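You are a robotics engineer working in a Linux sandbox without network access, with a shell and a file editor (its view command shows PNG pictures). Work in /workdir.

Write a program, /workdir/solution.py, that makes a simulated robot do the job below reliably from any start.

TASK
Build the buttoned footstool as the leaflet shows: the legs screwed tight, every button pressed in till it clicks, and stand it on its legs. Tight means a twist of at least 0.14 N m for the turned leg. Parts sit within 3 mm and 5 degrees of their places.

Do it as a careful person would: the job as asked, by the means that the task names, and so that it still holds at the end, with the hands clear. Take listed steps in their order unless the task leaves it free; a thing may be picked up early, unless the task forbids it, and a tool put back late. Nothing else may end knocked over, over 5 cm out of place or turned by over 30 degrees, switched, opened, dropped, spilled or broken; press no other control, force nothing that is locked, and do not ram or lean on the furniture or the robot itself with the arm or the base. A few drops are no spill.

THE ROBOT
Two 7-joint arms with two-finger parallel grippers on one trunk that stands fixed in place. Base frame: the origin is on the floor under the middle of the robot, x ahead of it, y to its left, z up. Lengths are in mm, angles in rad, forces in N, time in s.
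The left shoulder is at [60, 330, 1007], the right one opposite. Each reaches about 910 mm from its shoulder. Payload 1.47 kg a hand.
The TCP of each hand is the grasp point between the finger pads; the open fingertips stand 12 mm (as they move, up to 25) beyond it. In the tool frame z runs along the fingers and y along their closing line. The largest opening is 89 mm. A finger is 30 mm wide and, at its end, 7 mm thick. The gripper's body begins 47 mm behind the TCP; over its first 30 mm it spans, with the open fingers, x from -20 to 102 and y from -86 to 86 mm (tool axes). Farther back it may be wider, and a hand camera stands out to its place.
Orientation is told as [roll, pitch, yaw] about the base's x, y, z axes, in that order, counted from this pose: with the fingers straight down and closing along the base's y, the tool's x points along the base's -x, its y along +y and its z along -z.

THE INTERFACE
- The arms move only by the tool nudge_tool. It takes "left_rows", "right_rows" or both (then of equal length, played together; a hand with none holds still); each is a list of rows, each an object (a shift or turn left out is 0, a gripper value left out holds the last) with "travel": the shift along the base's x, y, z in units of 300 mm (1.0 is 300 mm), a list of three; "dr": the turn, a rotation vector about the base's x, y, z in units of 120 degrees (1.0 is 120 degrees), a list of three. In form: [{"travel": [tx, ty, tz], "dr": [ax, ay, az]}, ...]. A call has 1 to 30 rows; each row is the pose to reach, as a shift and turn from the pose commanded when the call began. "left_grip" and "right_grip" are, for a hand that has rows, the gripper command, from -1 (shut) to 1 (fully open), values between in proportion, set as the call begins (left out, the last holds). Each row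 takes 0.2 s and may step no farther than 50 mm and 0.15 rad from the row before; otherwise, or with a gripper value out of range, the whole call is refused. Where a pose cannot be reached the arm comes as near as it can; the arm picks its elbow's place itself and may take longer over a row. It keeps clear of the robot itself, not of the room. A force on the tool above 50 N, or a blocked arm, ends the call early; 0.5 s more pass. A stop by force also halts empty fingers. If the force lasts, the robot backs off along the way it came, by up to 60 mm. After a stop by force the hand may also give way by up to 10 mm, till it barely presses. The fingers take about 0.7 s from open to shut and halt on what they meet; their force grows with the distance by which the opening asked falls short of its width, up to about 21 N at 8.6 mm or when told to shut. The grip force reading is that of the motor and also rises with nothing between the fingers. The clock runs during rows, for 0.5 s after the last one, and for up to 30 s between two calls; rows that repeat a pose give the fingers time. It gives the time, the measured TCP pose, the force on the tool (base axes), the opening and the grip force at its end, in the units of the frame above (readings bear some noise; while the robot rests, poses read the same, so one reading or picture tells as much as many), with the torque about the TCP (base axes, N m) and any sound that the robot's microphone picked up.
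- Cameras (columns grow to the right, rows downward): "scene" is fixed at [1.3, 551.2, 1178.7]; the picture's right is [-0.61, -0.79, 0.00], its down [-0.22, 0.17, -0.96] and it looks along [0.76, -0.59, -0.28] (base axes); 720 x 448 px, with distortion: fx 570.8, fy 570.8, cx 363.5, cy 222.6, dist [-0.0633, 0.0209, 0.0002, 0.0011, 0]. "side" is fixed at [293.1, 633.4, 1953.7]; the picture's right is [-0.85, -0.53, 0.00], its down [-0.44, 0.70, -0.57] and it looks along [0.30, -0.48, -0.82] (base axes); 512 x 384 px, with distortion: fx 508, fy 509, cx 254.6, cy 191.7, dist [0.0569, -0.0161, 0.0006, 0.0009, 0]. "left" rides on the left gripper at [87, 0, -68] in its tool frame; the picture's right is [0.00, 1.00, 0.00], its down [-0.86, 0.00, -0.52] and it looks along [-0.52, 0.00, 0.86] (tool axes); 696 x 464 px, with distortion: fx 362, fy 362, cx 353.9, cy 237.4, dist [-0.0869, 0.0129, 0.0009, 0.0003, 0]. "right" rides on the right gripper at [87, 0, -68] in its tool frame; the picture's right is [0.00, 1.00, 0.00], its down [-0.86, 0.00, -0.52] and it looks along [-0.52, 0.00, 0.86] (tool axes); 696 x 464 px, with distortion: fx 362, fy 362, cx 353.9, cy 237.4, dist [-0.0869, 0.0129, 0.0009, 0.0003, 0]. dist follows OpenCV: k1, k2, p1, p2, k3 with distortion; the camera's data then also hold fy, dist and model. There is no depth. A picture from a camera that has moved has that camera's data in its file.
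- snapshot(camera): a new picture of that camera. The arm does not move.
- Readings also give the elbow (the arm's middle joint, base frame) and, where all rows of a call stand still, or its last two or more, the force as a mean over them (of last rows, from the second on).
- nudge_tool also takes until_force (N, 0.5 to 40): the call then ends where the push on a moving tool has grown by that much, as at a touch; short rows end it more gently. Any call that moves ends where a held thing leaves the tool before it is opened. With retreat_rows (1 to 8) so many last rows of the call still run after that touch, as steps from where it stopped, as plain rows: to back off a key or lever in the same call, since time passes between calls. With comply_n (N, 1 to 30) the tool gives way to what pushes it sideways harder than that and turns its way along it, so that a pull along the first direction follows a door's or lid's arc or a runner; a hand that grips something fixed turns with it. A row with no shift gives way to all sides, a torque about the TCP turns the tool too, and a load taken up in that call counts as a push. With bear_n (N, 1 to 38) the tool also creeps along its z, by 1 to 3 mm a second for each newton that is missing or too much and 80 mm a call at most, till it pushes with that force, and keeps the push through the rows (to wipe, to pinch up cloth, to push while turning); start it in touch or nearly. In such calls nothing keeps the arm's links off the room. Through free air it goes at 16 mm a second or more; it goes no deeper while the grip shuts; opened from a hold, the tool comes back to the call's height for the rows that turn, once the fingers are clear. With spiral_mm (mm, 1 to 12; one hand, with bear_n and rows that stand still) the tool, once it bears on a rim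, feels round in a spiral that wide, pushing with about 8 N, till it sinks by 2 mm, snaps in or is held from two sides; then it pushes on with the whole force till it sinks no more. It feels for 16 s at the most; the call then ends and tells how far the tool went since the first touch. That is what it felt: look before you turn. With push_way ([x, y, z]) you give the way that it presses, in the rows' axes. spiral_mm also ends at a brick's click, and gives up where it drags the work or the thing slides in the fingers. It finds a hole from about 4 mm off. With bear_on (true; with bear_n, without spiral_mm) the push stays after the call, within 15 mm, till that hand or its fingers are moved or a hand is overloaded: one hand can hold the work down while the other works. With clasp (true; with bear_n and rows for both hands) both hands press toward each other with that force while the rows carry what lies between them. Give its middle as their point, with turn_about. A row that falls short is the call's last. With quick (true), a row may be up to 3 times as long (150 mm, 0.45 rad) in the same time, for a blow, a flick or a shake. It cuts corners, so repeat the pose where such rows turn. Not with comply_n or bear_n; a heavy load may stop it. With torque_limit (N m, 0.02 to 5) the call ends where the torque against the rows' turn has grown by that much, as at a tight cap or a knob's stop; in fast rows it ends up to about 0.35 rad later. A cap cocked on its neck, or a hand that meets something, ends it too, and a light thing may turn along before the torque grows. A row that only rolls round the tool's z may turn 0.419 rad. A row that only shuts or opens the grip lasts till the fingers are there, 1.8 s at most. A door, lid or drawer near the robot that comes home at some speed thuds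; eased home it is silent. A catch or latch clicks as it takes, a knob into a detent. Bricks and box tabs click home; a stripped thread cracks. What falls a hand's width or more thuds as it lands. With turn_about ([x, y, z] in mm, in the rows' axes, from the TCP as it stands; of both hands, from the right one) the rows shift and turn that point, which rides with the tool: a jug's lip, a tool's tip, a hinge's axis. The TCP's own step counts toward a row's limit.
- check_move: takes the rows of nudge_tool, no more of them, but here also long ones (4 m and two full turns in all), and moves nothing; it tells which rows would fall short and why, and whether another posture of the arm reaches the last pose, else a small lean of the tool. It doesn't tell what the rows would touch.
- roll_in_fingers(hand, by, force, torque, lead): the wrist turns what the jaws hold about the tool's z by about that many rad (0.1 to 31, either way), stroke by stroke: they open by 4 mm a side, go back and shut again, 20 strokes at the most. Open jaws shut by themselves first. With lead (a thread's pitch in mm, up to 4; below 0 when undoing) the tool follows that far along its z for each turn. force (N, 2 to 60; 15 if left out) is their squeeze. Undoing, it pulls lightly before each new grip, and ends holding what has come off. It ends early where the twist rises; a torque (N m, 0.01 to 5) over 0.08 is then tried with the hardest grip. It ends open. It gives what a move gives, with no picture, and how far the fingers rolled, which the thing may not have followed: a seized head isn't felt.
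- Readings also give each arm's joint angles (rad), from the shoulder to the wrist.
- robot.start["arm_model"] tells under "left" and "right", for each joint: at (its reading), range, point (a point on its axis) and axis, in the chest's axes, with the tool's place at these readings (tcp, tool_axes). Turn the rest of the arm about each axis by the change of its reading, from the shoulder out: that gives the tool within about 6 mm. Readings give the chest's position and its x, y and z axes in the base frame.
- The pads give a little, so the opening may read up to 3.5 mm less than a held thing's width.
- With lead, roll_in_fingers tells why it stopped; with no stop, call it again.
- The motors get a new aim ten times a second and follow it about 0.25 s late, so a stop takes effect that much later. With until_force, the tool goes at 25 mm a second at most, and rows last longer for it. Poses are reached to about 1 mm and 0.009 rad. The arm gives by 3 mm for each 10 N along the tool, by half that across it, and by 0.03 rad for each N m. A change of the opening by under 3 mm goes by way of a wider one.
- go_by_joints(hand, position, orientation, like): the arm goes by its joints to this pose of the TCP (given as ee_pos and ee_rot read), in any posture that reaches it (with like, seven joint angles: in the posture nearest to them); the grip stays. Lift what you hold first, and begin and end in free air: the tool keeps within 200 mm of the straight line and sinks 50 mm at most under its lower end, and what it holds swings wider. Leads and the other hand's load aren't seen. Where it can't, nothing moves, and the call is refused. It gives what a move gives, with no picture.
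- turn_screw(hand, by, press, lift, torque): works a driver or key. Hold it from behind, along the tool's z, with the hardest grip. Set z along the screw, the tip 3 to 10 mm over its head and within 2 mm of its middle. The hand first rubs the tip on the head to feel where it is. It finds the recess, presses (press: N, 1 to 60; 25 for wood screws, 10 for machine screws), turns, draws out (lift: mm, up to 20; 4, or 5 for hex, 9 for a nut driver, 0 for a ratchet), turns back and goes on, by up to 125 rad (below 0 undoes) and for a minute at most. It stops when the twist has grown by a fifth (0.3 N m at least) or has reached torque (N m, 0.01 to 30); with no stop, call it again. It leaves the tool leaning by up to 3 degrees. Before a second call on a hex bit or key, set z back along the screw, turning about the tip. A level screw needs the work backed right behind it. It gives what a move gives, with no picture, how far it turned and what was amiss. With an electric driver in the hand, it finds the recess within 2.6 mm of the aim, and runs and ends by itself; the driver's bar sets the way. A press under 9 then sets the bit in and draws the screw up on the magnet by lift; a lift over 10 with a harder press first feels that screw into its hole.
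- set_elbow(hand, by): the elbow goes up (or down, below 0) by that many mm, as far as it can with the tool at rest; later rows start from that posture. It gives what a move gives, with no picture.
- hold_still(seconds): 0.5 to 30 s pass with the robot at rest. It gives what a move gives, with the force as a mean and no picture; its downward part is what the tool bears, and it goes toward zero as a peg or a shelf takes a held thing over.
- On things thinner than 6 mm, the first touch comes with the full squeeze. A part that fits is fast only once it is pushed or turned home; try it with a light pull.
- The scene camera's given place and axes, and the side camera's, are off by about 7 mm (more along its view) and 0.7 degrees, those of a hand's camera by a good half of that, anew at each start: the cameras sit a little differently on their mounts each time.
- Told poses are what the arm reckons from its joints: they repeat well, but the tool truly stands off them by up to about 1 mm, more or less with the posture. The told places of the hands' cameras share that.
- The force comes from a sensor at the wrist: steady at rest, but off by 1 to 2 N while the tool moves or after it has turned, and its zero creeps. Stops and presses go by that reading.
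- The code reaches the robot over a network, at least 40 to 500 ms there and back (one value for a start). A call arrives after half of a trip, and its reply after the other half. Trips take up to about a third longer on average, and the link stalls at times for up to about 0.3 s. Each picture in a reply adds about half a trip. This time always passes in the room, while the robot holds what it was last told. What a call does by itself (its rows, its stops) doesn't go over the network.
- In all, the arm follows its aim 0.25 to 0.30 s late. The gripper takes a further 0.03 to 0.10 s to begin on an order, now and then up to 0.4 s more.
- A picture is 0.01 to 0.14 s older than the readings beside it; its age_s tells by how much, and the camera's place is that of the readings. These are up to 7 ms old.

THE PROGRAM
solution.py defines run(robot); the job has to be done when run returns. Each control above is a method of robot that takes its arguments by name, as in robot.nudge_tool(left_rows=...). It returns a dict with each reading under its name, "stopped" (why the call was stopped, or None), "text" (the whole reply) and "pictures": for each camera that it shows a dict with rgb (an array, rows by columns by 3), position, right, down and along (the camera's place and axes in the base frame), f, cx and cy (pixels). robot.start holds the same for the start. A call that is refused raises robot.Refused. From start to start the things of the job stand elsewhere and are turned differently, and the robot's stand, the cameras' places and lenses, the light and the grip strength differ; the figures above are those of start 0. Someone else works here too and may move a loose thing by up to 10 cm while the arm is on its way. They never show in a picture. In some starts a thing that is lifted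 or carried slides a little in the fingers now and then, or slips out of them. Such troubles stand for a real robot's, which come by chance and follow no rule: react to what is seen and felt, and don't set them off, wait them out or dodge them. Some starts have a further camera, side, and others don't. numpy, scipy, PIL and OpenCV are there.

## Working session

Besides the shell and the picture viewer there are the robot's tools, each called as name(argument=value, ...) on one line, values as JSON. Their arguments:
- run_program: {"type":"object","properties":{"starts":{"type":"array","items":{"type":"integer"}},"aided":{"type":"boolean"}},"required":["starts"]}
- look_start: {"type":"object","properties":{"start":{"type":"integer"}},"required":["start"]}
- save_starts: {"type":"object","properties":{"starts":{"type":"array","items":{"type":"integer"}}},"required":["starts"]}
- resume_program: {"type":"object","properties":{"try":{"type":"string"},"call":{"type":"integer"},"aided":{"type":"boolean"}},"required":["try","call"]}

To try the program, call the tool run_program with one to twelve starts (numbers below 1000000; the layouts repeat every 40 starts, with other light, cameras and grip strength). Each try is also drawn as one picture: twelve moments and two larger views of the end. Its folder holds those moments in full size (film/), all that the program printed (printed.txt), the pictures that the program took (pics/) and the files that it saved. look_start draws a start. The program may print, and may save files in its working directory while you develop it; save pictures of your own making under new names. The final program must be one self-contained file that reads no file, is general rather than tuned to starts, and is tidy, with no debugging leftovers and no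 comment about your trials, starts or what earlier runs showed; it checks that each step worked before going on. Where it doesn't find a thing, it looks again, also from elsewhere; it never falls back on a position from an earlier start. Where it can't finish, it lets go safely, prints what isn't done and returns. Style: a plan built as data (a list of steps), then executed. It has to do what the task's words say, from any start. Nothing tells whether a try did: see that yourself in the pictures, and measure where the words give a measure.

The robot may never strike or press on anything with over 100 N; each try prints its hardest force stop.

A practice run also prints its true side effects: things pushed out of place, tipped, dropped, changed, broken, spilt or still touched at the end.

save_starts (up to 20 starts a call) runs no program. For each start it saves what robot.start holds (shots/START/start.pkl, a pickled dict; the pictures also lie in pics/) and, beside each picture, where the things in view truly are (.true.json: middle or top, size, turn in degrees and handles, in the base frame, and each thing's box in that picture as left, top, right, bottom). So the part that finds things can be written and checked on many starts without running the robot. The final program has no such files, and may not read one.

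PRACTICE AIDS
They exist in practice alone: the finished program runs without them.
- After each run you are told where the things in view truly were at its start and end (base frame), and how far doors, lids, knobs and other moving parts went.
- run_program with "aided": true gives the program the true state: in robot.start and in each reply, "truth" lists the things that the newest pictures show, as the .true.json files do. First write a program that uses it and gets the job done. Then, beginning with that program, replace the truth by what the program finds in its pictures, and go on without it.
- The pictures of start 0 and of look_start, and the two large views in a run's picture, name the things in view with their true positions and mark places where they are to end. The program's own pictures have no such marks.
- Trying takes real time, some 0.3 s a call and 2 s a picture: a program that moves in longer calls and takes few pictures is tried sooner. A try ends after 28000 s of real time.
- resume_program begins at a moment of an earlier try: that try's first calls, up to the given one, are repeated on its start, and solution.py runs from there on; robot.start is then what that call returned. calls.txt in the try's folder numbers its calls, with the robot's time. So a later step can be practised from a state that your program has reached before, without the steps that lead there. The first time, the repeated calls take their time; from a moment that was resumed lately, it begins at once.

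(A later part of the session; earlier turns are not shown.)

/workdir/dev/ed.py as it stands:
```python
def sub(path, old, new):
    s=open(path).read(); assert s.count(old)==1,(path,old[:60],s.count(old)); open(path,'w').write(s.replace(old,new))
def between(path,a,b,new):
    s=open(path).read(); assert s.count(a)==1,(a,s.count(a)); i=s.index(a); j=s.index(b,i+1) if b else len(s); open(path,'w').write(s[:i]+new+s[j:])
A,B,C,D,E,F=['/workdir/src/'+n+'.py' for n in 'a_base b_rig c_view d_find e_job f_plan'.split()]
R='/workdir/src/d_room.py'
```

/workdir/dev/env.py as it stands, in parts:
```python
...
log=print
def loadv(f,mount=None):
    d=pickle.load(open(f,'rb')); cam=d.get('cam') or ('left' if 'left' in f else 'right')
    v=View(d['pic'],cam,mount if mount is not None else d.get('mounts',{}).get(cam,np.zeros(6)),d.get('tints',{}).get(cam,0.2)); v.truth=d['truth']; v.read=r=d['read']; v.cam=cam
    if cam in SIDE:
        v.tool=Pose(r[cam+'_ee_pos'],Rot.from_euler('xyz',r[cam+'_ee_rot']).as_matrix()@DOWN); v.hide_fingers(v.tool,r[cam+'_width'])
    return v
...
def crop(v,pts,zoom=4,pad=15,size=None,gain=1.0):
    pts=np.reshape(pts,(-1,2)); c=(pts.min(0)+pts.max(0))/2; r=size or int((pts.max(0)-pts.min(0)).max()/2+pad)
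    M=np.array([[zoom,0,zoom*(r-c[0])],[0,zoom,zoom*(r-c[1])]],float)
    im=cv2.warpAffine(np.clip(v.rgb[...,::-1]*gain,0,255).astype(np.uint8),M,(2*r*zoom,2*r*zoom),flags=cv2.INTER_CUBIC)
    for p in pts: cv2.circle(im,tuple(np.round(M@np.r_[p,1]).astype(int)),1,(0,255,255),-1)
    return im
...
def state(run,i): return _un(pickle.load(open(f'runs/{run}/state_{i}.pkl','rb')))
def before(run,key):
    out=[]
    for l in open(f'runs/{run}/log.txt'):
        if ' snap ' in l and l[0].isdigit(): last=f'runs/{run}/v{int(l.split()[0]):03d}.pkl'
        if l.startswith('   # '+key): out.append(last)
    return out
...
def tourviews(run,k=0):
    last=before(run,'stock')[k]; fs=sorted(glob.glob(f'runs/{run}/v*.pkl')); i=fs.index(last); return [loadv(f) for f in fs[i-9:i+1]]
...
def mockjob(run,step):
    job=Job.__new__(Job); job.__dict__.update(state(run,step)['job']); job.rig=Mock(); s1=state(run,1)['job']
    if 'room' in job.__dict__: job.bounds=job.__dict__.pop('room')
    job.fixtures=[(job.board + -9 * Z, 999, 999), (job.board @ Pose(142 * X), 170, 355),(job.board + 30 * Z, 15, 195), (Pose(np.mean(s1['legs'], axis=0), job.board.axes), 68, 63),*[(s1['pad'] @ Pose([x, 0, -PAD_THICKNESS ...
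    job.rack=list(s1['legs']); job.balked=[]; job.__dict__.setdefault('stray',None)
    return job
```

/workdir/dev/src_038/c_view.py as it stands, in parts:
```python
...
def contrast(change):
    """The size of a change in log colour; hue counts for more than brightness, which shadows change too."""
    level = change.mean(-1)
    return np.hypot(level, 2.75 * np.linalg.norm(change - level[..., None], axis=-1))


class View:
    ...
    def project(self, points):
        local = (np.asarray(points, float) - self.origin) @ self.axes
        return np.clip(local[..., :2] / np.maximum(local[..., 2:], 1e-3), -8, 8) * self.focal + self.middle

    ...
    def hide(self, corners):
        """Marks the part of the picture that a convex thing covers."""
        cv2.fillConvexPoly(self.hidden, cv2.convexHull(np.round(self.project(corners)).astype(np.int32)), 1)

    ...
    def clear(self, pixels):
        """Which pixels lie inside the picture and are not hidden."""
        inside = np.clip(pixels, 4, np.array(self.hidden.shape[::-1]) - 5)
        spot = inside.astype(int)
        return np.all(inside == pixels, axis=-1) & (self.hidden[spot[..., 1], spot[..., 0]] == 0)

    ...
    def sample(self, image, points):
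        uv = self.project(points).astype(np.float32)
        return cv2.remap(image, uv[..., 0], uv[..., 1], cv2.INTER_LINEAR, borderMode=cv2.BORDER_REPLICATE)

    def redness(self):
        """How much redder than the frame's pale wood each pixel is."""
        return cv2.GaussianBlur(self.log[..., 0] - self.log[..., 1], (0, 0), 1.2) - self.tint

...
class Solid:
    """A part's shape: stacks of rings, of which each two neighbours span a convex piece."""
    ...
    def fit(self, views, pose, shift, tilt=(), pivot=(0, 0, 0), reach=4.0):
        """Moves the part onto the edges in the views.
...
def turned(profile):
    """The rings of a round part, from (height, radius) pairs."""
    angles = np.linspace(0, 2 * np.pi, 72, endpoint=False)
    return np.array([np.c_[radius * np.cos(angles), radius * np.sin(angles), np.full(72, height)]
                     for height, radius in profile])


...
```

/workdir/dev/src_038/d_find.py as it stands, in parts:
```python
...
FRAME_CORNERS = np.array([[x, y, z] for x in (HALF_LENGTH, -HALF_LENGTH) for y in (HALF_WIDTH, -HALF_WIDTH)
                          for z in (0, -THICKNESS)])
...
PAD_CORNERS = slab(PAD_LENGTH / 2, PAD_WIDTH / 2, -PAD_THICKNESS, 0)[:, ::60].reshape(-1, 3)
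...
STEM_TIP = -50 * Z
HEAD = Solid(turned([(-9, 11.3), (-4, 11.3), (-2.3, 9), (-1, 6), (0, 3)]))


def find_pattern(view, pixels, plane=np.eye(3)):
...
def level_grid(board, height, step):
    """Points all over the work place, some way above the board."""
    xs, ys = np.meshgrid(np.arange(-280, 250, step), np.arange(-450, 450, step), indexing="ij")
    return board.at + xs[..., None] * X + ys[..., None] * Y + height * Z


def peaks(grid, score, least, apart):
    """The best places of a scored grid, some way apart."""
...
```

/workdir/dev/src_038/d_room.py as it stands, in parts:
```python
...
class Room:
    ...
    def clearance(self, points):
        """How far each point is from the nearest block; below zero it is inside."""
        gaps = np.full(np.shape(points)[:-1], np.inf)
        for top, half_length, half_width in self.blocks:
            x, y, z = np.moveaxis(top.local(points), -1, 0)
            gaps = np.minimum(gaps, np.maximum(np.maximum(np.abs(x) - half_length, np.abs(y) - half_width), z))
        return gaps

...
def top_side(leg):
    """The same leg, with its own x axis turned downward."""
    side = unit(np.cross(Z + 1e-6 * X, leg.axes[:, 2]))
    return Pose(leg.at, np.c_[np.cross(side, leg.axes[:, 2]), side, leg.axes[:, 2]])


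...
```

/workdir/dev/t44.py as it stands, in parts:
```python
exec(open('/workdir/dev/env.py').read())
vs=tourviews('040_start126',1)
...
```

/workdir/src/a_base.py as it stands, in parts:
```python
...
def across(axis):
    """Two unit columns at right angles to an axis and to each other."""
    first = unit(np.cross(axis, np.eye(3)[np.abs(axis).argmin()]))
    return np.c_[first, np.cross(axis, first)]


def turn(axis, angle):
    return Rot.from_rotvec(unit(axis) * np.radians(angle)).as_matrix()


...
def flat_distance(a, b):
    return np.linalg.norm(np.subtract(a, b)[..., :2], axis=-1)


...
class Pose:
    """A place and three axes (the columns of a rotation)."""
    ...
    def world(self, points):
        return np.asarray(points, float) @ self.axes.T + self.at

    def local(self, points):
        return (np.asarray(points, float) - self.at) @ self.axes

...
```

View /workdir/my/a.png

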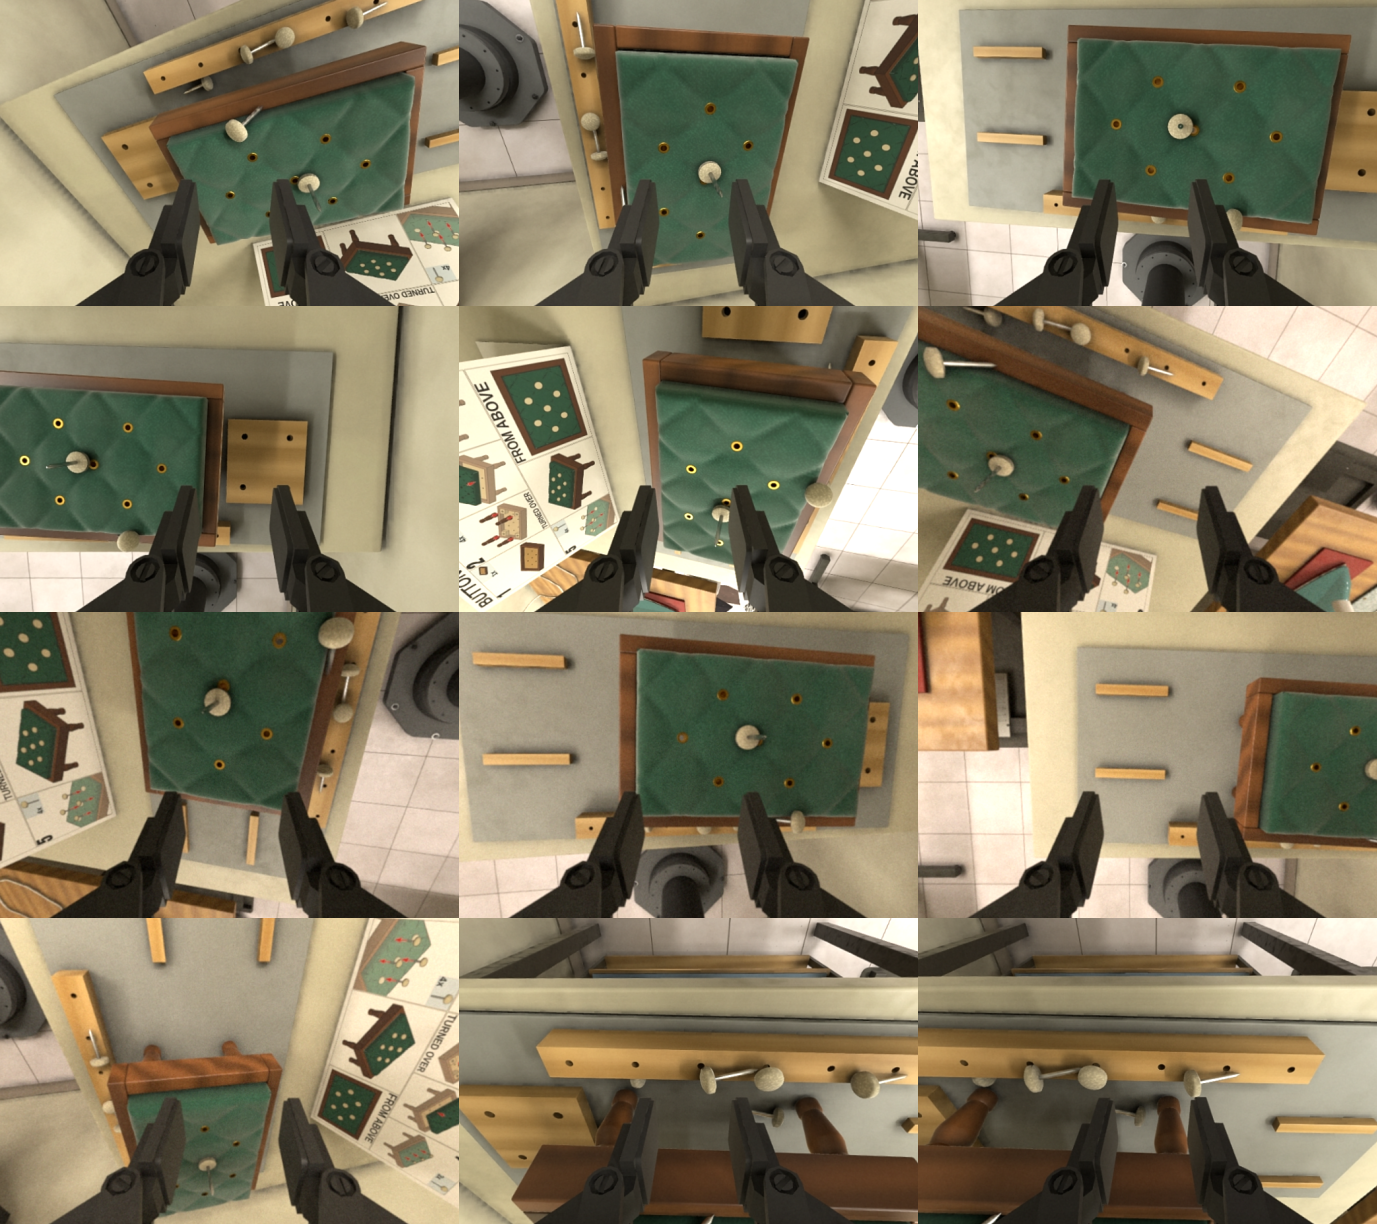

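```bash
cd /workdir && cat > dev/t45.py <<'EOF'
exec(open('/workdir/dev/env.py').read())
import os
BUTTON = Solid(*HEAD.stacks, turned([(-50, 0.3), (-46, 2.1), (-9, 2.1)]))

def stem_ways(views, head, room):
    """The likeliest ways from a button's head along its stem: those on which the pictures show a thin line."""
    ways = np.array([turn(Z, way) @ turn(Y, tilt) @ Z for tilt in range(0, 181, 6)
                     for way in np.linspace(0, 360, 1 + int(60 * np.sin(np.radians(tilt))), endpoint=False)])
    points = head + ways[:, None] * np.arange(14, 42, 3)[:, None]
    score = np.zeros(len(ways))
    for view in views:
        line = contrast(view.log - np.log(cv2.medianBlur(view.rgb.astype(np.uint8), 21) + np.float32(8)))
        score += (np.minimum(view.sample(line, points), 0.4) * view.clear(view.project(points)) * (room.clearance(points) > 0)).mean(1)
    best = []
    for way in ways[np.argsort(-score)]:
        if len(best) < 3 and all(way @ other < 0.9 for other in best):
            best.append(way)
    return best + [Z]

def fsb(views, board, room, heights):
    grid = np.stack([level_grid(board, height, 4) for height in heights])
    hits, looks = np.zeros(grid.shape[:3]), np.zeros(grid.shape[:3])
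    for view in views:
        size = int(view.focal[0] * 27 / max(view.origin[2] - grid[..., 2].mean(), 90))
        pale = cv2.morphologyEx(cv2.GaussianBlur(view.log[..., 2]+0.5*view.log[...,0], (0, 0), 1.2), cv2.MORPH_TOPHAT, np.ones((size, size), np.uint8))
        seen = view.clear(view.project(grid))
        hits += seen * np.clip([view.sample(pale, level) / 0.4 for level in grid], 0, 1)
        looks += seen
    density = gaussian_filter((hits / np.maximum(looks, 4)) ** 2 * (room.clearance(grid) > 1), 1)
    out=[]
    for head in list(peaks(grid, density, 0.25, 25))[:10]:
        fits = [BUTTON.fit(views, Pose(head - 5 * way, np.c_[across(-way), -way]), 5 * np.eye(3), 0.1 * across(way).T, -5 * Z, reach=5)
                for way in stem_ways(views, head, room)]
        b=max(fits,key=lambda f:f[1])[0]
        b,s=BUTTON.fit(views,b,3*np.eye(3),0.1*b.axes.T[:2],-5*Z,reach=3)
        out.append((b,s,density[np.linalg.norm(grid-head,axis=-1)<1][0]))
    return out
def one(a):
    r,k=a; lines=[]
    vs=tourviews(r,k); fs=sorted(glob.glob(f'runs/{r}/v*.pkl')); i=fs.index(before(r,'stock')[k]); vs+=[loadv(f) for f in fs[i+1:i+5]]
    job=mockjob(r,13)
    tr={tuple(t['centre']):t['tilt'] for v in vs for t in v.truth if 'button' in t['name'] and t['centre'][2]>500}
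    job.buttons=[np.array(c)+25*Z for c,t in tr.items() if t<10]
    room=job.room(); room.blocks.append((job.pad,120,80))
    t0=time.time()
    out=fsb(vs[:10],job.board,room,range(132,180,4))
    for v in vs: v.hide(np.vstack([job.frame.world(FRAME_CORNERS),job.pad.world(PAD_CORNERS)]))
    out+=fsb(vs,job.board,room,range(-8,76,4))
    got=set()
    for b,s,d in out:
        c=b.world(-25*Z); m=min(tr,key=lambda t:np.linalg.norm(c-t)); e=np.linalg.norm(c-m)
        if e<6: got.add(m)
        if s>0.45 or e<25: lines.append(f"  {job.board.local(c).round()} tilt {np.degrees(np.arccos(b.axes[2,2])):.0f}/{tr[m]} share {s:.2f} dens {d:.2f} err {e:.1f}")
    return '\n'.join([f"{r} {k} t{time.time()-t0:.0f} n{len(out)} missed {[(job.board.local(c).round(),t) for c,t in tr.items() if t>=10 and c not in got]}"]+lines)
from multiprocessing import Pool
cv2.setNumThreads(1)
jobs=[(os.path.basename(r),k) for r in sorted(glob.glob('runs/040_*')) for k in range(min(2 if len(before(os.path.basename(r),'near')) else 1,len(before(os.path.basename(r),'stock'))))]
for o in Pool(4).map(one,jobs): print(o)
EOF
nproc; OMP_NUM_THREADS=1 python3 dev/t45.py
```

```text
2
040_start121 0 t49 n20 missed [(array([-28., 234.,   3.]), 65), (array([ 65., -78.,   7.]), 76)]
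  [   2. -166.   63.] tilt 172/3 share 0.70 dens 0.69 err 37.4
  [  1. -58.  63.] tilt 176/3 share 0.71 dens 0.68 err 37.6
  [   0. -114.   63.] tilt 177/3 share 0.74 dens 0.67 err 37.7
  [ 1. -0. 63.] tilt 179/3 share 0.69 dens 0.67 err 37.7
040_start121 1 t46 n20 missed [(array([-28., 234.,   3.]), 65), (array([ 65., -78.,   7.]), 76)]
  [ 89. -58. 177.] tilt 180/180 share 0.99 dens 0.93 err 1.2
  [ 154. -117.  177.] tilt 179/180 share 0.94 dens 0.91 err 1.1
  [ 147. -126.  158.] tilt 73/180 share 0.41 dens 0.81 err 22.6
  [ 73. -62. 160.] tilt 68/180 share 0.32 dens 0.69 err 24.6
  [   1. -165.   63.] tilt 176/3 share 0.70 dens 0.72 err 37.6
  [225. 409.  66.] tilt 108/65 share 0.45 dens 0.60 err 313.9
040_start123 0 t47 n20 missed []
  [ 42.  76. 149.] tilt 42/42 share 0.92 dens 0.80 err 2.8
  [ 58.  89. 152.] tilt 168/42 share 0.48 dens 0.49 err 20.8
  [   1. -166.   62.] tilt 174/3 share 0.64 dens 0.66 err 38.0
  [ 1. -1. 63.] tilt 178/4 share 0.61 dens 0.64 err 38.8
  [  -1. -113.   62.] tilt 171/3 share 0.70 dens 0.64 err 38.4
  [  1. -56.  63.] tilt 177/3 share 0.64 dens 0.63 err 38.7
040_start123 1 t48 n20 missed [(array([-58., -33.,  -5.]), 71)]
  [ 41.  76. 148.] tilt 42/42 share 0.90 dens 0.76 err 2.4
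  [ 51.  84. 150.] tilt 142/42 share 0.47 dens 0.49 err 13.9
  [  4. -76.  55.] tilt 180/180 share 0.84 dens 0.90 err 1.6
  [   2. -114.   63.] tilt 175/6 share 0.63 dens 0.64 err 39.1
040_start124 0 t49 n20 missed [(array([46., 63., 25.]), 180)]
  [131. -70. 159.] tilt 75/76 share 0.98 dens 0.89 err 0.4
  [115. -58. 156.] tilt 87/76 share 0.31 dens 0.54 err 21.1
  [ -2. -90.  55.] tilt 180/180 share 0.93 dens 0.84 err 0.7
  [   1. -166.   62.] tilt 176/3 share 0.72 dens 0.60 err 36.9
  [ 0.  4. 62.] tilt 168/3 share 0.62 dens 0.60 err 36.8
  [35. 57. 30.] tilt 19/180 share 0.35 dens 0.59 err 13.4
  [  1. -57.  62.] tilt 176/180 share 0.64 dens 0.58 err 33.5
040_start126 0 t47 n20 missed [(array([  6., 104.,  38.]), 76)]
  [134. -23. 177.] tilt 179/180 share 0.98 dens 0.93 err 2.2
  [214.  82. 147.] tilt 64/180 share 0.45 dens 0.48 err 134.0
  [ -1. -10.  49.] tilt 52/51 share 0.80 dens 0.84 err 1.5
  [ 11. 100.  34.] tilt 58/76 share 0.67 dens 0.72 err 7.8
  [   2. -167.   62.] tilt 175/3 share 0.68 dens 0.71 err 36.3
  [  1. -57.  63.] tilt 176/3 share 0.66 dens 0.68 err 37.2
  [  -1. -114.   62.] tilt 173/2 share 0.70 dens 0.65 err 36.8
040_start126 1 t47 n20 missed [(array([85., 20.,  8.]), 76), (array([  30., -131.,    8.]), 76)]
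  [134. -22. 177.] tilt 179/180 share 0.97 dens 0.93 err 2.0
  [ 46. -64. 149.] tilt 43/44 share 0.89 dens 0.68 err 1.9
  [214.  82. 146.] tilt 63/180 share 0.46 dens 0.50 err 134.6
  [ 22. -99.  20.] tilt 113/76 share 0.51 dens 0.85 err 35.8
  [  4. -30.  38.] tilt 76/76 share 0.88 dens 0.81 err 2.4
  [  5. 104.  42.] tilt 63/76 share 0.55 dens 0.72 err 4.7
  [ 1.  5. 63.] tilt 169/5 share 0.57 dens 0.65 err 37.1
040_start129 0 t45 n20 missed [(array([110., -76.,   7.]), 76)]
  [  10. -258.    7.] tilt 74/76 share 0.90 dens 0.82 err 2.1
  [ 2. 57. 62.] tilt 175/5 share 0.64 dens 0.67 err 37.1
  [  3. 103.  36.] tilt 75/76 share 0.91 dens 0.58 err 1.0
040_start130 0 t46 n20 missed [(array([ 90., 144.,   7.]), 76), (array([-9., 25., 55.]), 180)]
  [  97. -137.  177.] tilt 179/180 share 0.94 dens 0.93 err 0.4
  [ 2.  0. 62.] tilt 178/180 share 0.70 dens 0.74 err 28.1
  [   1. -167.   62.] tilt 178/3 share 0.66 dens 0.70 err 37.2
  [  1. -57.  62.] tilt 176/3 share 0.69 dens 0.68 err 37.3
  [   1. -110.   62.] tilt 175/3 share 0.73 dens 0.67 err 37.0
040_start132 0 t45 n20 missed [(array([43., 62.,  7.]), 76)]
  [ 0. 56. 53.] tilt 180/180 share 0.93 dens 0.79 err 1.6
  [25. 68. 21.] tilt 113/76 share 0.42 dens 0.69 err 24.6
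  [   2. -111.   61.] tilt 177/3 share 0.63 dens 0.61 err 36.3
040_start135 0 t44 n20 missed [(array([-21., 129.,  22.]), 31)]
  [   1. -167.   62.] tilt 176/3 share 0.67 dens 0.65 err 37.1
  [   1. -114.   62.] tilt 178/3 share 0.69 dens 0.62 err 37.0
  [ 0. -1. 62.] tilt 179/3 share 0.65 dens 0.60 err 37.1
  [  1. -58.  62.] tilt 176/3 share 0.60 dens 0.60 err 37.0
  [  61. -268.   31.] tilt 123/3 share 0.45 dens 0.58 err 114.6
040_start135 1 t44 n20 missed [(array([-21., 129.,  22.]), 31), (array([ -14., -141.,   52.]), 128)]
  [  -3. -146.   35.] tilt 82/128 share 0.40 dens 0.84 err 20.5
  [  2. -72.  37.] tilt 75/76 share 0.92 dens 0.83 err 1.5
  [ -12. -141.   46.] tilt 16/128 share 0.42 dens 0.78 err 6.3
  [  -1. -113.   62.] tilt 169/128 share 0.70 dens 0.65 err 32.5
  [  1. -67.  36.] tilt 102/76 share 0.56 dens 0.62 err 6.6
040_start136 0 t33 n20 missed [(array([-66., -98.,  16.]), 180)]
  [101. -37. 177.] tilt 180/180 share 0.97 dens 0.95 err 0.3
  [   0. -166.   62.] tilt 173/3 share 0.67 dens 0.69 err 36.8
  [  0. -57.  63.] tilt 178/3 share 0.66 dens 0.63 err 37.4
  [  -1. -113.   63.] tilt 174/2 share 0.72 dens 0.62 err 37.5
040_start138 0 t34 n20 missed [(array([46., 68.,  7.]), 76), (array([98., 22.,  7.]), 76)]
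  [114. -84. 177.] tilt 180/180 share 0.97 dens 0.90 err 0.7
  [   1. -167.   62.] tilt 175/3 share 0.74 dens 0.68 err 36.7
  [-2.  2. 62.] tilt 170/5 share 0.65 dens 0.66 err 37.0
  [   1. -114.   62.] tilt 176/3 share 0.76 dens 0.65 err 37.2
  [  1. -56.  62.] tilt 180/3 share 0.70 dens 0.63 err 37.2
040_start138 1 t34 n20 missed [(array([46., 68.,  7.]), 76), (array([98., 22.,  7.]), 76), (array([  42., -115.,    7.]), 76), (array([  87., -119.,  177.]), 180)]
  [114. -84. 177.] tilt 180/180 share 0.97 dens 0.93 err 0.8
  [ 152. -121.  177.] tilt 180/180 share 0.98 dens 0.89 err 1.2
  [  85. -132.  157.] tilt 64/180 share 0.52 dens 0.85 err 23.6
  [ 144. -126.  156.] tilt 83/180 share 0.45 dens 0.75 err 23.1
  [  79. -108.  160.] tilt 79/180 share 0.33 dens 0.57 err 22.7
  [29. 53. 49.] tilt 172/76 share 0.50 dens 0.61 err 47.1
```

```bash
cd /workdir && cat > dev/t46.py <<'EOF'
exec(open('/workdir/dev/env.py').read())
rows=[]
for r,k,p in [('040_start121',0,[-28,234,3]),('040_start123',1,[-58,-33,-5]),('040_start136',0,[-66,-98,16]),('040_start135',0,[-21,129,22]),('040_start130',0,[-9,25,55]),('040_start126',0,[6,104,38])]:
    vs=tourviews(r,k); fs=sorted(glob.glob(f'runs/{r}/v*.pkl')); i=fs.index(before(r,'stock')[k]); vs+=[loadv(f) for f in fs[i+1:i+5]]
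    p=state(r,13)['job']['board'].world(p)
    ims=[cv2.resize(crop(v,v.project(p),zoom=1,size=int(362*42/np.linalg.norm(p-v.origin)),gain=1.1),(170,170),interpolation=cv2.INTER_CUBIC) for j,v in enumerate(vs) if v.clear(v.project(p)[None])[0] and j not in (2,7)]
    rows.append(np.hstack((ims+[ims[0]*0]*9)[:9]))
cv2.imwrite('my/a.png',np.vstack(rows))
EOF
python3 dev/t46.py
```

```text
(no output)
```

View /workdir/my/a.png

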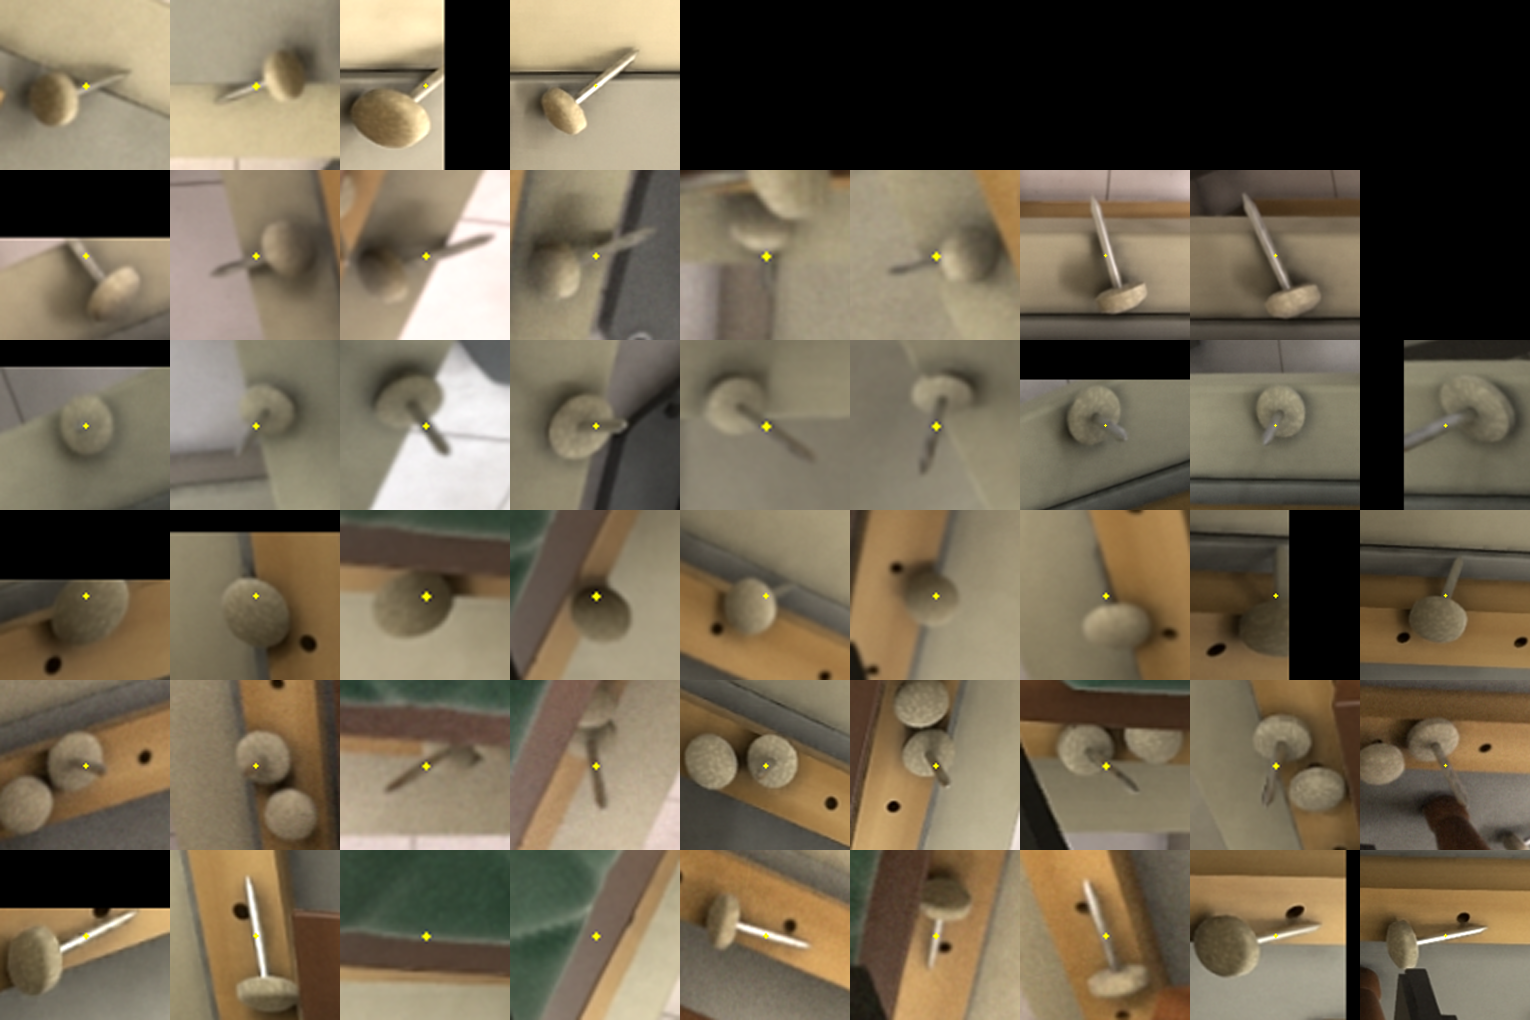

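```bash
cd /workdir && python3 - <<'EOF'
import sys; sys.path.insert(0,'dev')
from ed import *
sub(D,"(-1, 6), (0, 3)]))\n","(-1, 6), (0, 3)]))\nBUTTON = Solid(*HEAD.stacks, turned([(-50, 0.3), (-46, 2.1), (-9, 2.1)]))\n")
open(R,'a').write('''def enclosed(view, grid, radius):
    """For each point of a grid, how much a picture shows an edge all round it at about a radius."""
    pixels, scale = view.project(grid), view.focal[0] / np.linalg.norm(grid - view.origin, axis=-1, keepdims=True)
    slopes = np.array(np.gradient(cv2.GaussianBlur(view.log, (0, 0), 1.5), axis=(1, 0)))
    slack = np.ones((1 + 2 * int(2.2 * np.median(scale)),) * 2, np.uint8)
    score = view.clear(pixels).astype(np.float32)
    for way in (turn(Z, angle)[:2, 0].astype(np.float32) for angle in range(0, 180, 45)):
        along, athwart = (contrast(np.tensordot(one, slopes, 1)) for one in (way, way[::-1] * np.float32([1, -1])))
        edge = cv2.dilate(np.clip((along - athwart) / 0.05, 0.01, 1), slack) ** 0.25
        for reach in (radius, -radius):
            score *= cv2.remap(edge, (pixels + reach * scale * way).astype(np.float32), None, cv2.INTER_NEAREST)
    return score


def find_stray_button(views, board, room, heights):
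    """The pose of a fallen button whose head is at one of some heights above the board, or None."""
    grid = np.stack([level_grid(board, height, 4)[48:, 25:-25] for height in heights])
    flat = grid.reshape(-1, *grid.shape[2:])
    looks = np.maximum(sum(view.clear(view.project(flat)) for view in views), 4)
    score = (sum(enclosed(view, flat, 10) for view in views) / looks).reshape(grid.shape[:3])
    lines = [np.minimum(contrast(view.log - np.log(cv2.medianBlur(view.rgb.astype(np.uint8), 25) + np.float32(8))), 0.3)
             for view in views]
    ways = np.array([turn(Z, way) @ turn(Y, tilt) @ Z for tilt in range(0, 181, 6)
                     for way in np.linspace(0, 360, 1 + int(60 * np.sin(np.radians(tilt))), endpoint=False)])

    def fit(head, way, reach):
        guess = Pose(head - 5 * way, np.c_[across(-way), -way])
        return BUTTON.fit(views, guess, reach * np.eye(3), 0.1 * across(way).T, -5 * Z, reach)

    def stem_way(head):
        points = head + ways[:, None] * np.arange(16, 44, 3)[:, None]
        marks = sum(view.sample(line, points) * view.clear(view.project(points)) for view, line in zip(views, lines))
        return ways[np.sqrt(marks * (room.clearance(points) > 0)).sum(1).argmax()]

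    fits = []
    for head in list(peaks(grid, gaussian_filter(score, 0.6) * (room.clearance(grid) > 1), 0.1, 25))[:5]:
        button = max((fit(head, way, 5) for way in (stem_way(head), Z)), key=lambda one: one[1])[0]
        head = button.world(-5 * Z)
        fits += [fit(head, way, 4) for way in (stem_way(head), -button.axes[:, 2]) if room.clearance(head) > 1]
    log('buttons', fits and [(one[0].world(-25 * Z), one[0].axes[2, 2], one[1]) for one in fits])
    button, share = max(fits, key=lambda one: one[1], default=(None, 0))
    return top_side(button) if share > 0.6 else None


''')
EOF
cat > dev/t45.py <<'EOF'
exec(open('/workdir/dev/env.py').read())
import os
def one(a):
    global log
    r,k=a; lines=[]; out=[]
    log=lambda n,f: out.extend(f)
    vs=tourviews(r,k); fs=sorted(glob.glob(f'runs/{r}/v*.pkl')); i=fs.index(before(r,'stock')[k]); vs+=[loadv(f) for f in fs[i+1:i+5]]
    job=mockjob(r,13)
    tr={tuple(t['centre']):t['tilt'] for v in vs for t in v.truth if 'button' in t['name'] and t['centre'][2]>500}
    job.buttons=[np.array(c)+25*Z for c,t in tr.items() if t<10]
    room=job.room(); room.blocks.append((job.pad,120,80))
    t0=time.time()
    find_stray_button(vs[:10],job.board,room,range(132,180,4))
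    for v in vs: v.hide(np.vstack([job.frame.world(FRAME_CORNERS),job.pad.world(PAD_CORNERS)]))
    find_stray_button(vs,job.board,room,range(-8,76,4))
    got=set(); fa=0
    for c,z,s in sorted(out,key=lambda o:-o[2]):
        m=min(tr,key=lambda t:np.linalg.norm(c-t)); e=np.linalg.norm(c-m)
        if e<6 and m not in got: got.add(m); lines.append(f"{np.degrees(np.arccos(z)):.0f}/{tr[m]} s{s:.2f} e{e:.1f};")
        elif e>=6 and not (m in got and e<35) and s>0.5: lines.append(f"FALSE{job.board.local(c).round()} {s:.2f} e{e:.0f};")
    return ' '.join([f"{r[9:]} {k} t{time.time()-t0:.0f}"]+lines+[f"MISS{job.board.local(c).round()}{t}" for c,t in tr.items() if t>=10 and c not in got])
from multiprocessing import Pool
cv2.setNumThreads(1)
jobs=[(os.path.basename(r),k) for r in sorted(glob.glob('runs/040_*')) for k in range(min(2 if len(before(os.path.basename(r),'near')) else 1,len(before(os.path.basename(r),'stock'))))]
for o in Pool(2).map(one,jobs): print(o)
EOF
OMP_NUM_THREADS=1 python3 dev/t45.py
```

```text
121 0 t10 65/65 s0.83 e0.2; MISS[ 65. -78.   7.]76
121 1 t11 180/180 s0.99 e1.2; 179/180 s0.93 e1.1; FALSE[-17. 206.  22.] 0.55 e35; FALSE[-18. 205.  20.] 0.53 e35; FALSE[ 94. 212.  19.] 0.50 e125; MISS[-28. 234.   3.]65 MISS[ 65. -78.   7.]76
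123 0 t10 FALSE[ 53.  67. 179.] 0.58 e36; FALSE[ 94. 217.   6.] 0.54 e205; FALSE[ 49.  54. 144.] 0.53 e25; FALSE[ 94. 218.   6.] 0.52 e206; FALSE[ 62.  87. 136.] 0.50 e25; MISS[ 42.  77. 146.]42
123 1 t11 180/180 s0.84 e1.6; FALSE[ 53.  67. 178.] 0.59 e36; FALSE[ 48.  54. 143.] 0.56 e24; FALSE[ 94. 216.   7.] 0.55 e204; MISS[ 41.  76. 146.]42 MISS[-58. -33.  -5.]71
124 0 t11 75/76 s0.98 e0.4; 180/180 s0.93 e0.7; MISS[46. 63. 25.]180
126 0 t10 179/180 s0.98 e2.2; MISS[  6. 104.  38.]76 MISS[-2. -9. 49.]51
126 1 t10 179/180 s0.97 e2.0; 45/44 s0.93 e1.6; 77/76 s0.88 e2.3; 79/76 s0.85 e2.2; MISS[85. 20.  8.]76 MISS[  30. -131.    8.]76
129 0 t11 FALSE[   5. -236.   31.] 0.52 e35; FALSE[ 2. 70. 54.] 0.51 e33; MISS[  3. 102.  37.]76 MISS[110. -76.   7.]76 MISS[  11. -259.    7.]76
130 0 t10 179/180 s0.94 e0.4; 84/76 s0.77 e1.1; MISS[-9. 25. 55.]180
132 0 t9 180/180 s0.94 e1.6; MISS[43. 62.  7.]76
135 0 t10 30/31 s0.76 e1.7;
135 1 t9 FALSE[-14. 116.  55.] 0.54 e36; MISS[-21. 129.  22.]31 MISS[  3. -73.  37.]76 MISS[ -14. -141.   52.]128
136 0 t9 180/180 s0.96 e0.3; MISS[-66. -98.  16.]180
138 0 t9 180/180 s0.97 e0.7; MISS[46. 68.  7.]76 MISS[98. 22.  7.]76
138 1 t10 180/180 s0.98 e1.2; 180/180 s0.97 e0.8; 180/180 s0.97 e0.6; FALSE[21. 64. 27.] 0.53 e32; FALSE[21. 64. 27.] 0.53 e32; MISS[46. 68.  7.]76 MISS[98. 22.  7.]76 MISS[  42. -115.    7.]76
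```

```bash
cd /workdir && cat > dev/t47.py <<'EOF'
exec(open('/workdir/dev/env.py').read())
import os
def enc(view, grid, radius, thr, slk, hue, pw):
    pixels, scale = view.project(grid), view.focal[0] / np.linalg.norm(grid - view.origin, axis=-1, keepdims=True)
    slopes = np.array(np.gradient(cv2.GaussianBlur(view.log, (0, 0), 1.5), axis=(1, 0)))
    slack = np.ones((1 + 2 * int(slk * scale.max()),) * 2, np.uint8)
    score = view.clear(pixels) * (np.abs(view.sample(view.redness(), grid) + 0.14) < hue).astype(np.float32)
    for way in (turn(Z, angle)[:2, 0].astype(np.float32) for angle in range(0, 180, 45)):
        along, athwart = (contrast(np.tensordot(one, slopes, 1)) for one in (way, way[::-1] * np.float32([1, -1])))
        edge = cv2.dilate(np.clip((along - athwart) / thr, 0.01, 1), slack) ** pw
        for reach in (radius, -radius):
            score *= cv2.remap(edge, (pixels + reach * scale * way).astype(np.float32), None, cv2.INTER_NEAREST)
    return score
V=[(10,.05,2,9,.25),(10,.05,2,.11,.25),(9.5,.03,2,.11,.35),(9,.05,2.7,.11,.35),(9.5,.08,2,.11,.125),(9.5,.02,1.5,.11,.35)]
def one(a):
    r,k=a
    vs=tourviews(r,k); fs=sorted(glob.glob(f'runs/{r}/v*.pkl')); i=fs.index(before(r,'stock')[k]); vs+=[loadv(f) for f in fs[i+1:i+5]]
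    job=mockjob(r,13)
    tr={tuple(t['centre']):t['tilt'] for v in vs for t in v.truth if 'button' in t['name'] and t['centre'][2]>500}
    job.buttons=[np.array(c)+25*Z for c,t in tr.items() if t<10]
    room=job.room(); room.blocks.append((job.pad,120,80)); res={}
    for hi,heights in enumerate((range(132,180,4),range(-8,76,4))):
        if hi:
            for v in vs: v.hide(np.vstack([job.frame.world(FRAME_CORNERS),job.pad.world(PAD_CORNERS)]))
        views=vs if hi else vs[:10]
        tg=[c for c,t in tr.items() if t>=10 and (c[2]<880)==hi and not (hi and job.board.local(c)[0]>25)]
        if not tg: continue
        grid = np.stack([level_grid(job.board, h, 4)[48:, 25:-25] for h in heights]); flat = grid.reshape(-1, *grid.shape[2:])
        looks = np.maximum(sum(v.clear(v.project(flat)) for v in views), 4); cl=room.clearance(grid)
        for p in V:
            sc=gaussian_filter((sum(enc(v,flat,*p) for v in views)/looks).reshape(grid.shape[:3]),0.6)*(cl>1)
            for b in job.buttons: sc[flat_distance(grid,b)<15]=0
            pk=list(peaks(grid,sc,0.02,25))
            for c in tg:
                ok=[j for j,q in enumerate(pk) if np.hypot(flat_distance(q,c)-20*np.sin(np.radians(tr[c])),q[2]-c[2]-20*np.cos(np.radians(tr[c])))<7]
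                res.setdefault(c,[]).append(ok[0] if ok else -1)
    return '\n'.join(f"{r[9:]} {k} {job.board.local(c).round()} {tr[c]} {v}" for c,v in res.items())
from multiprocessing import Pool
cv2.setNumThreads(1)
jobs=[(os.path.basename(r),k) for r in sorted(glob.glob('runs/040_*')) for k in range(min(2 if len(before(os.path.basename(r),'near')) else 1,len(before(os.path.basename(r),'stock'))))]
for o in Pool(2).map(one,jobs): print(o)
EOF
OMP_NUM_THREADS=1 python3 dev/t47.py
```

```text
121 0 [-28. 234.   3.] 65 [0, 0, 0, 0, 0, 0]
121 1 [ 154. -117.  177.] 180 [1, 1, 1, 1, 1, -1]
121 1 [ 90. -58. 177.] 180 [0, 0, -1, -1, 0, 0]
121 1 [-28. 234.   3.] 65 [0, 0, 0, 0, 0, 0]
123 0 [ 42.  77. 146.] 42 [0, 0, 0, 0, 0, 0]
123 1 [ 41.  76. 146.] 42 [0, 0, 0, 0, 0, 0]
123 1 [  5. -76.  54.] 180 [0, 0, 0, 0, 0, 0]
123 1 [-58. -33.  -5.] 71 [6, 2, 1, -1, -1, 1]
124 0 [131. -70. 159.] 76 [0, 0, 0, 0, 0, 0]
124 0 [ -2. -90.  55.] 180 [2, 0, -1, 0, 0, 0]
126 0 [133. -21. 178.] 180 [0, 0, 0, 0, 0, 0]
126 0 [  6. 104.  38.] 76 [2, 0, 0, 0, 0, 1]
126 0 [-2. -9. 49.] 51 [-1, -1, -1, -1, -1, -1]
126 1 [133. -21. 178.] 180 [0, 0, -1, 0, 0, -1]
126 1 [ 45. -63. 149.] 44 [2, 1, 1, 1, 1, 1]
126 1 [  7. 104.  38.] 76 [4, 1, 1, 1, 1, 2]
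126 1 [  3. -28.  38.] 76 [2, 0, 0, 0, 0, 0]
129 0 [  3. 102.  37.] 76 [3, 1, 1, 1, 1, 1]
129 0 [  11. -259.    7.] 76 [1, 0, 0, 0, 0, -1]
130 0 [  97. -137.  177.] 180 [0, 0, 0, 0, 0, 0]
130 0 [-9. 25. 55.] 180 [-1, -1, -1, -1, -1, 2]
132 0 [-1. 56. 55.] 180 [1, 0, 0, 0, 0, 0]
135 0 [-21. 129.  22.] 31 [-1, -1, -1, -1, -1, -1]
135 1 [-21. 129.  22.] 31 [-1, -1, -1, -1, -1, -1]
135 1 [  3. -73.  37.] 76 [2, 1, 1, 1, 1, -1]
135 1 [ -14. -141.   52.] 128 [-1, -1, -1, -1, -1, -1]
136 0 [101. -37. 177.] 180 [-1, 0, -1, -1, 0, -1]
136 0 [-66. -98.  16.] 180 [4, 1, 0, 2, 1, -1]
138 0 [113. -84. 177.] 180 [0, 0, -1, 0, 0, -1]
138 1 [113. -84. 177.] 180 [2, 2, 2, 2, 2, 2]
138 1 [ 151. -121.  177.] 180 [0, 0, 0, 1, 1, 0]
138 1 [  87. -119.  177.] 180 [1, 1, 1, 0, 0, 1]
```

```bash
cd /workdir && python3 - <<'EOF'
import sys; sys.path.insert(0,'dev')
from ed import *
between(R,"def enclosed(view",None,'''def head_likeness(view, grid):
    """For each point of a grid, how much a picture shows a greyish spot there with an edge all round it."""
    pixels, scale = view.project(grid), view.focal[0] / np.linalg.norm(grid - view.origin, axis=-1, keepdims=True)
    slopes = np.array(np.gradient(cv2.GaussianBlur(view.log, (0, 0), 1.5), axis=(1, 0)))
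    slack = np.ones((1 + 2 * int(2 * min(scale.max(), 5)),) * 2, np.uint8)
    score = (view.clear(pixels) & (np.abs(view.sample(view.redness(), grid) + 0.14) < 0.11)).astype(np.float32)
    for way in (turn(Z, angle)[:2, 0].astype(np.float32) for angle in range(0, 180, 45)):
        along, athwart = (contrast(np.tensordot(one, slopes, 1)) for one in (way, way[::-1] * np.float32([1, -1])))
        edge = cv2.dilate(np.clip((along - athwart) / 0.05, 0.01, 1), slack) ** 0.25
        for reach in (10, -10):
            score *= cv2.remap(edge, (pixels + reach * scale * way).astype(np.float32), None, cv2.INTER_NEAREST)
    return score


def find_stray_button(views, board, room, heights):
    """The pose of a fallen button whose head is at one of some heights above the board, or None."""
    grid = np.stack([level_grid(board, height, 4)[48:, 25:-25] for height in heights])
    flat = grid.reshape(-1, *grid.shape[2:])
    looks = np.maximum(sum(view.clear(view.project(flat)) for view in views), 4)
    score = gaussian_filter((sum(head_likeness(view, flat) for view in views) / looks).reshape(grid.shape[:3]), 0.6)
    lines = [cv2.GaussianBlur(np.minimum(contrast(view.log - np.log(cv2.medianBlur(view.rgb.astype(np.uint8), 25) + 8.0)), 0.25),
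                              (0, 0), 2) for view in views]
    ways = np.array([turn(Z, way) @ turn(Y, tilt) @ Z for tilt in range(0, 181, 6)
                     for way in np.linspace(0, 360, 1 + int(60 * np.sin(np.radians(tilt))), endpoint=False)])

    def stems(head):
        """The ways from a head in which the pictures show a thin line."""
        points = head + ways[:, None] * np.arange(16, 44, 3)[:, None]
        marks = sum(view.sample(line, points) * view.clear(view.project(points)) for view, line in zip(views, lines))
        merit = np.sqrt(marks * (room.clearance(points) > -3)).sum(1)
        first = ways[merit.argmax()]
        return first, ways[(merit * (ways @ first < 0.8)).argmax()], Z

    def fit(head, way, reach):
        guess = Pose(head - 5 * way, np.c_[across(-way), -way])
        return BUTTON.fit(views, guess, reach * np.eye(3), 0.1 * across(way).T, -5 * Z, reach)

    fits = []
    for head in list(peaks(grid, score * (room.clearance(grid) > 1), 0.05, 25))[:4]:
        for reach in (6, 4):
            button, share = max((fit(head, way, reach) for way in stems(head)), key=lambda one: one[1])
            head = button.world(-5 * Z)
        fits.append((button, share * (room.clearance(head) > 1)))
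    log('buttons', fits and [(one[0].world(-25 * Z), one[0].axes[2, 2], one[1]) for one in fits])
    button, share = max(fits, key=lambda one: one[1], default=(None, 0))
    return top_side(button) if share > 0.62 else None


''')
EOF
OMP_NUM_THREADS=1 python3 dev/t45.py
```

```text
121 0 t11 FALSE[-17. 206.  21.] 0.56 e35; MISS[-28. 234.   3.]65 MISS[ 65. -78.   7.]76
121 1 t11 180/180 s0.99 e1.2; 179/180 s0.93 e1.1; FALSE[-17. 206.  22.] 0.54 e35; FALSE[109. 217.   6.] 0.52 e138; MISS[-28. 234.   3.]65 MISS[ 65. -78.   7.]76
123 0 t12 FALSE[ 50.  77. 145.] 0.68 e8; 10/3 s0.00 e3.2; MISS[ 42.  77. 146.]42
123 1 t12 180/180 s0.84 e1.6; FALSE[ 49.  77. 146.] 0.70 e8; FALSE[ 94. 217.   3.] 0.55 e208; MISS[ 41.  76. 146.]42 MISS[-58. -33.  -5.]71
124 0 t12 75/76 s0.98 e0.4; 180/180 s0.92 e0.8; MISS[46. 63. 25.]180
126 0 t11 179/180 s0.97 e2.2; 73/76 s0.85 e2.7; MISS[-2. -9. 49.]51
126 1 t11 179/180 s0.97 e2.0; 45/44 s0.91 e1.6; 73/76 s0.86 e2.9; 71/76 s0.81 e4.1; MISS[85. 20.  8.]76 MISS[  30. -131.    8.]76
129 0 t11 73/76 s0.89 e2.0; FALSE[ 3. 71. 55.] 0.50 e34; MISS[  3. 102.  37.]76 MISS[110. -76.   7.]76
130 0 t12 179/180 s0.94 e0.4; 179/180 s0.89 e1.0; 73/76 s0.80 e2.2;
132 0 t11 180/180 s0.94 e1.6; MISS[43. 62.  7.]76
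135 0 t11 30/31 s0.75 e1.5;
135 1 t11 129/128 s0.89 e2.4; 29/31 s0.75 e1.4; MISS[  3. -73.  37.]76
136 0 t11 180/180 s0.97 e0.3; 10/3 s0.00 e2.5; 6/3 s0.00 e1.2; MISS[-66. -98.  16.]180
138 0 t10 180/180 s0.96 e0.7; FALSE[24. 33. 24.] 0.53 e41; MISS[46. 68.  7.]76 MISS[98. 22.  7.]76
138 1 t11 180/180 s0.98 e1.2; 180/180 s0.97 e0.8; 180/180 s0.97 e0.6; FALSE[ 95. 216.   3.] 0.57 e156; FALSE[23. 68. 26.] 0.53 e30; FALSE[231. 207.  18.] 0.51 e229; FALSE[ 21. -85.  27.] 0.51 e42; MISS[46. 68.  7.]76 MISS[98. 22.  7.]76 MISS[  42. -115.    7.]76
```

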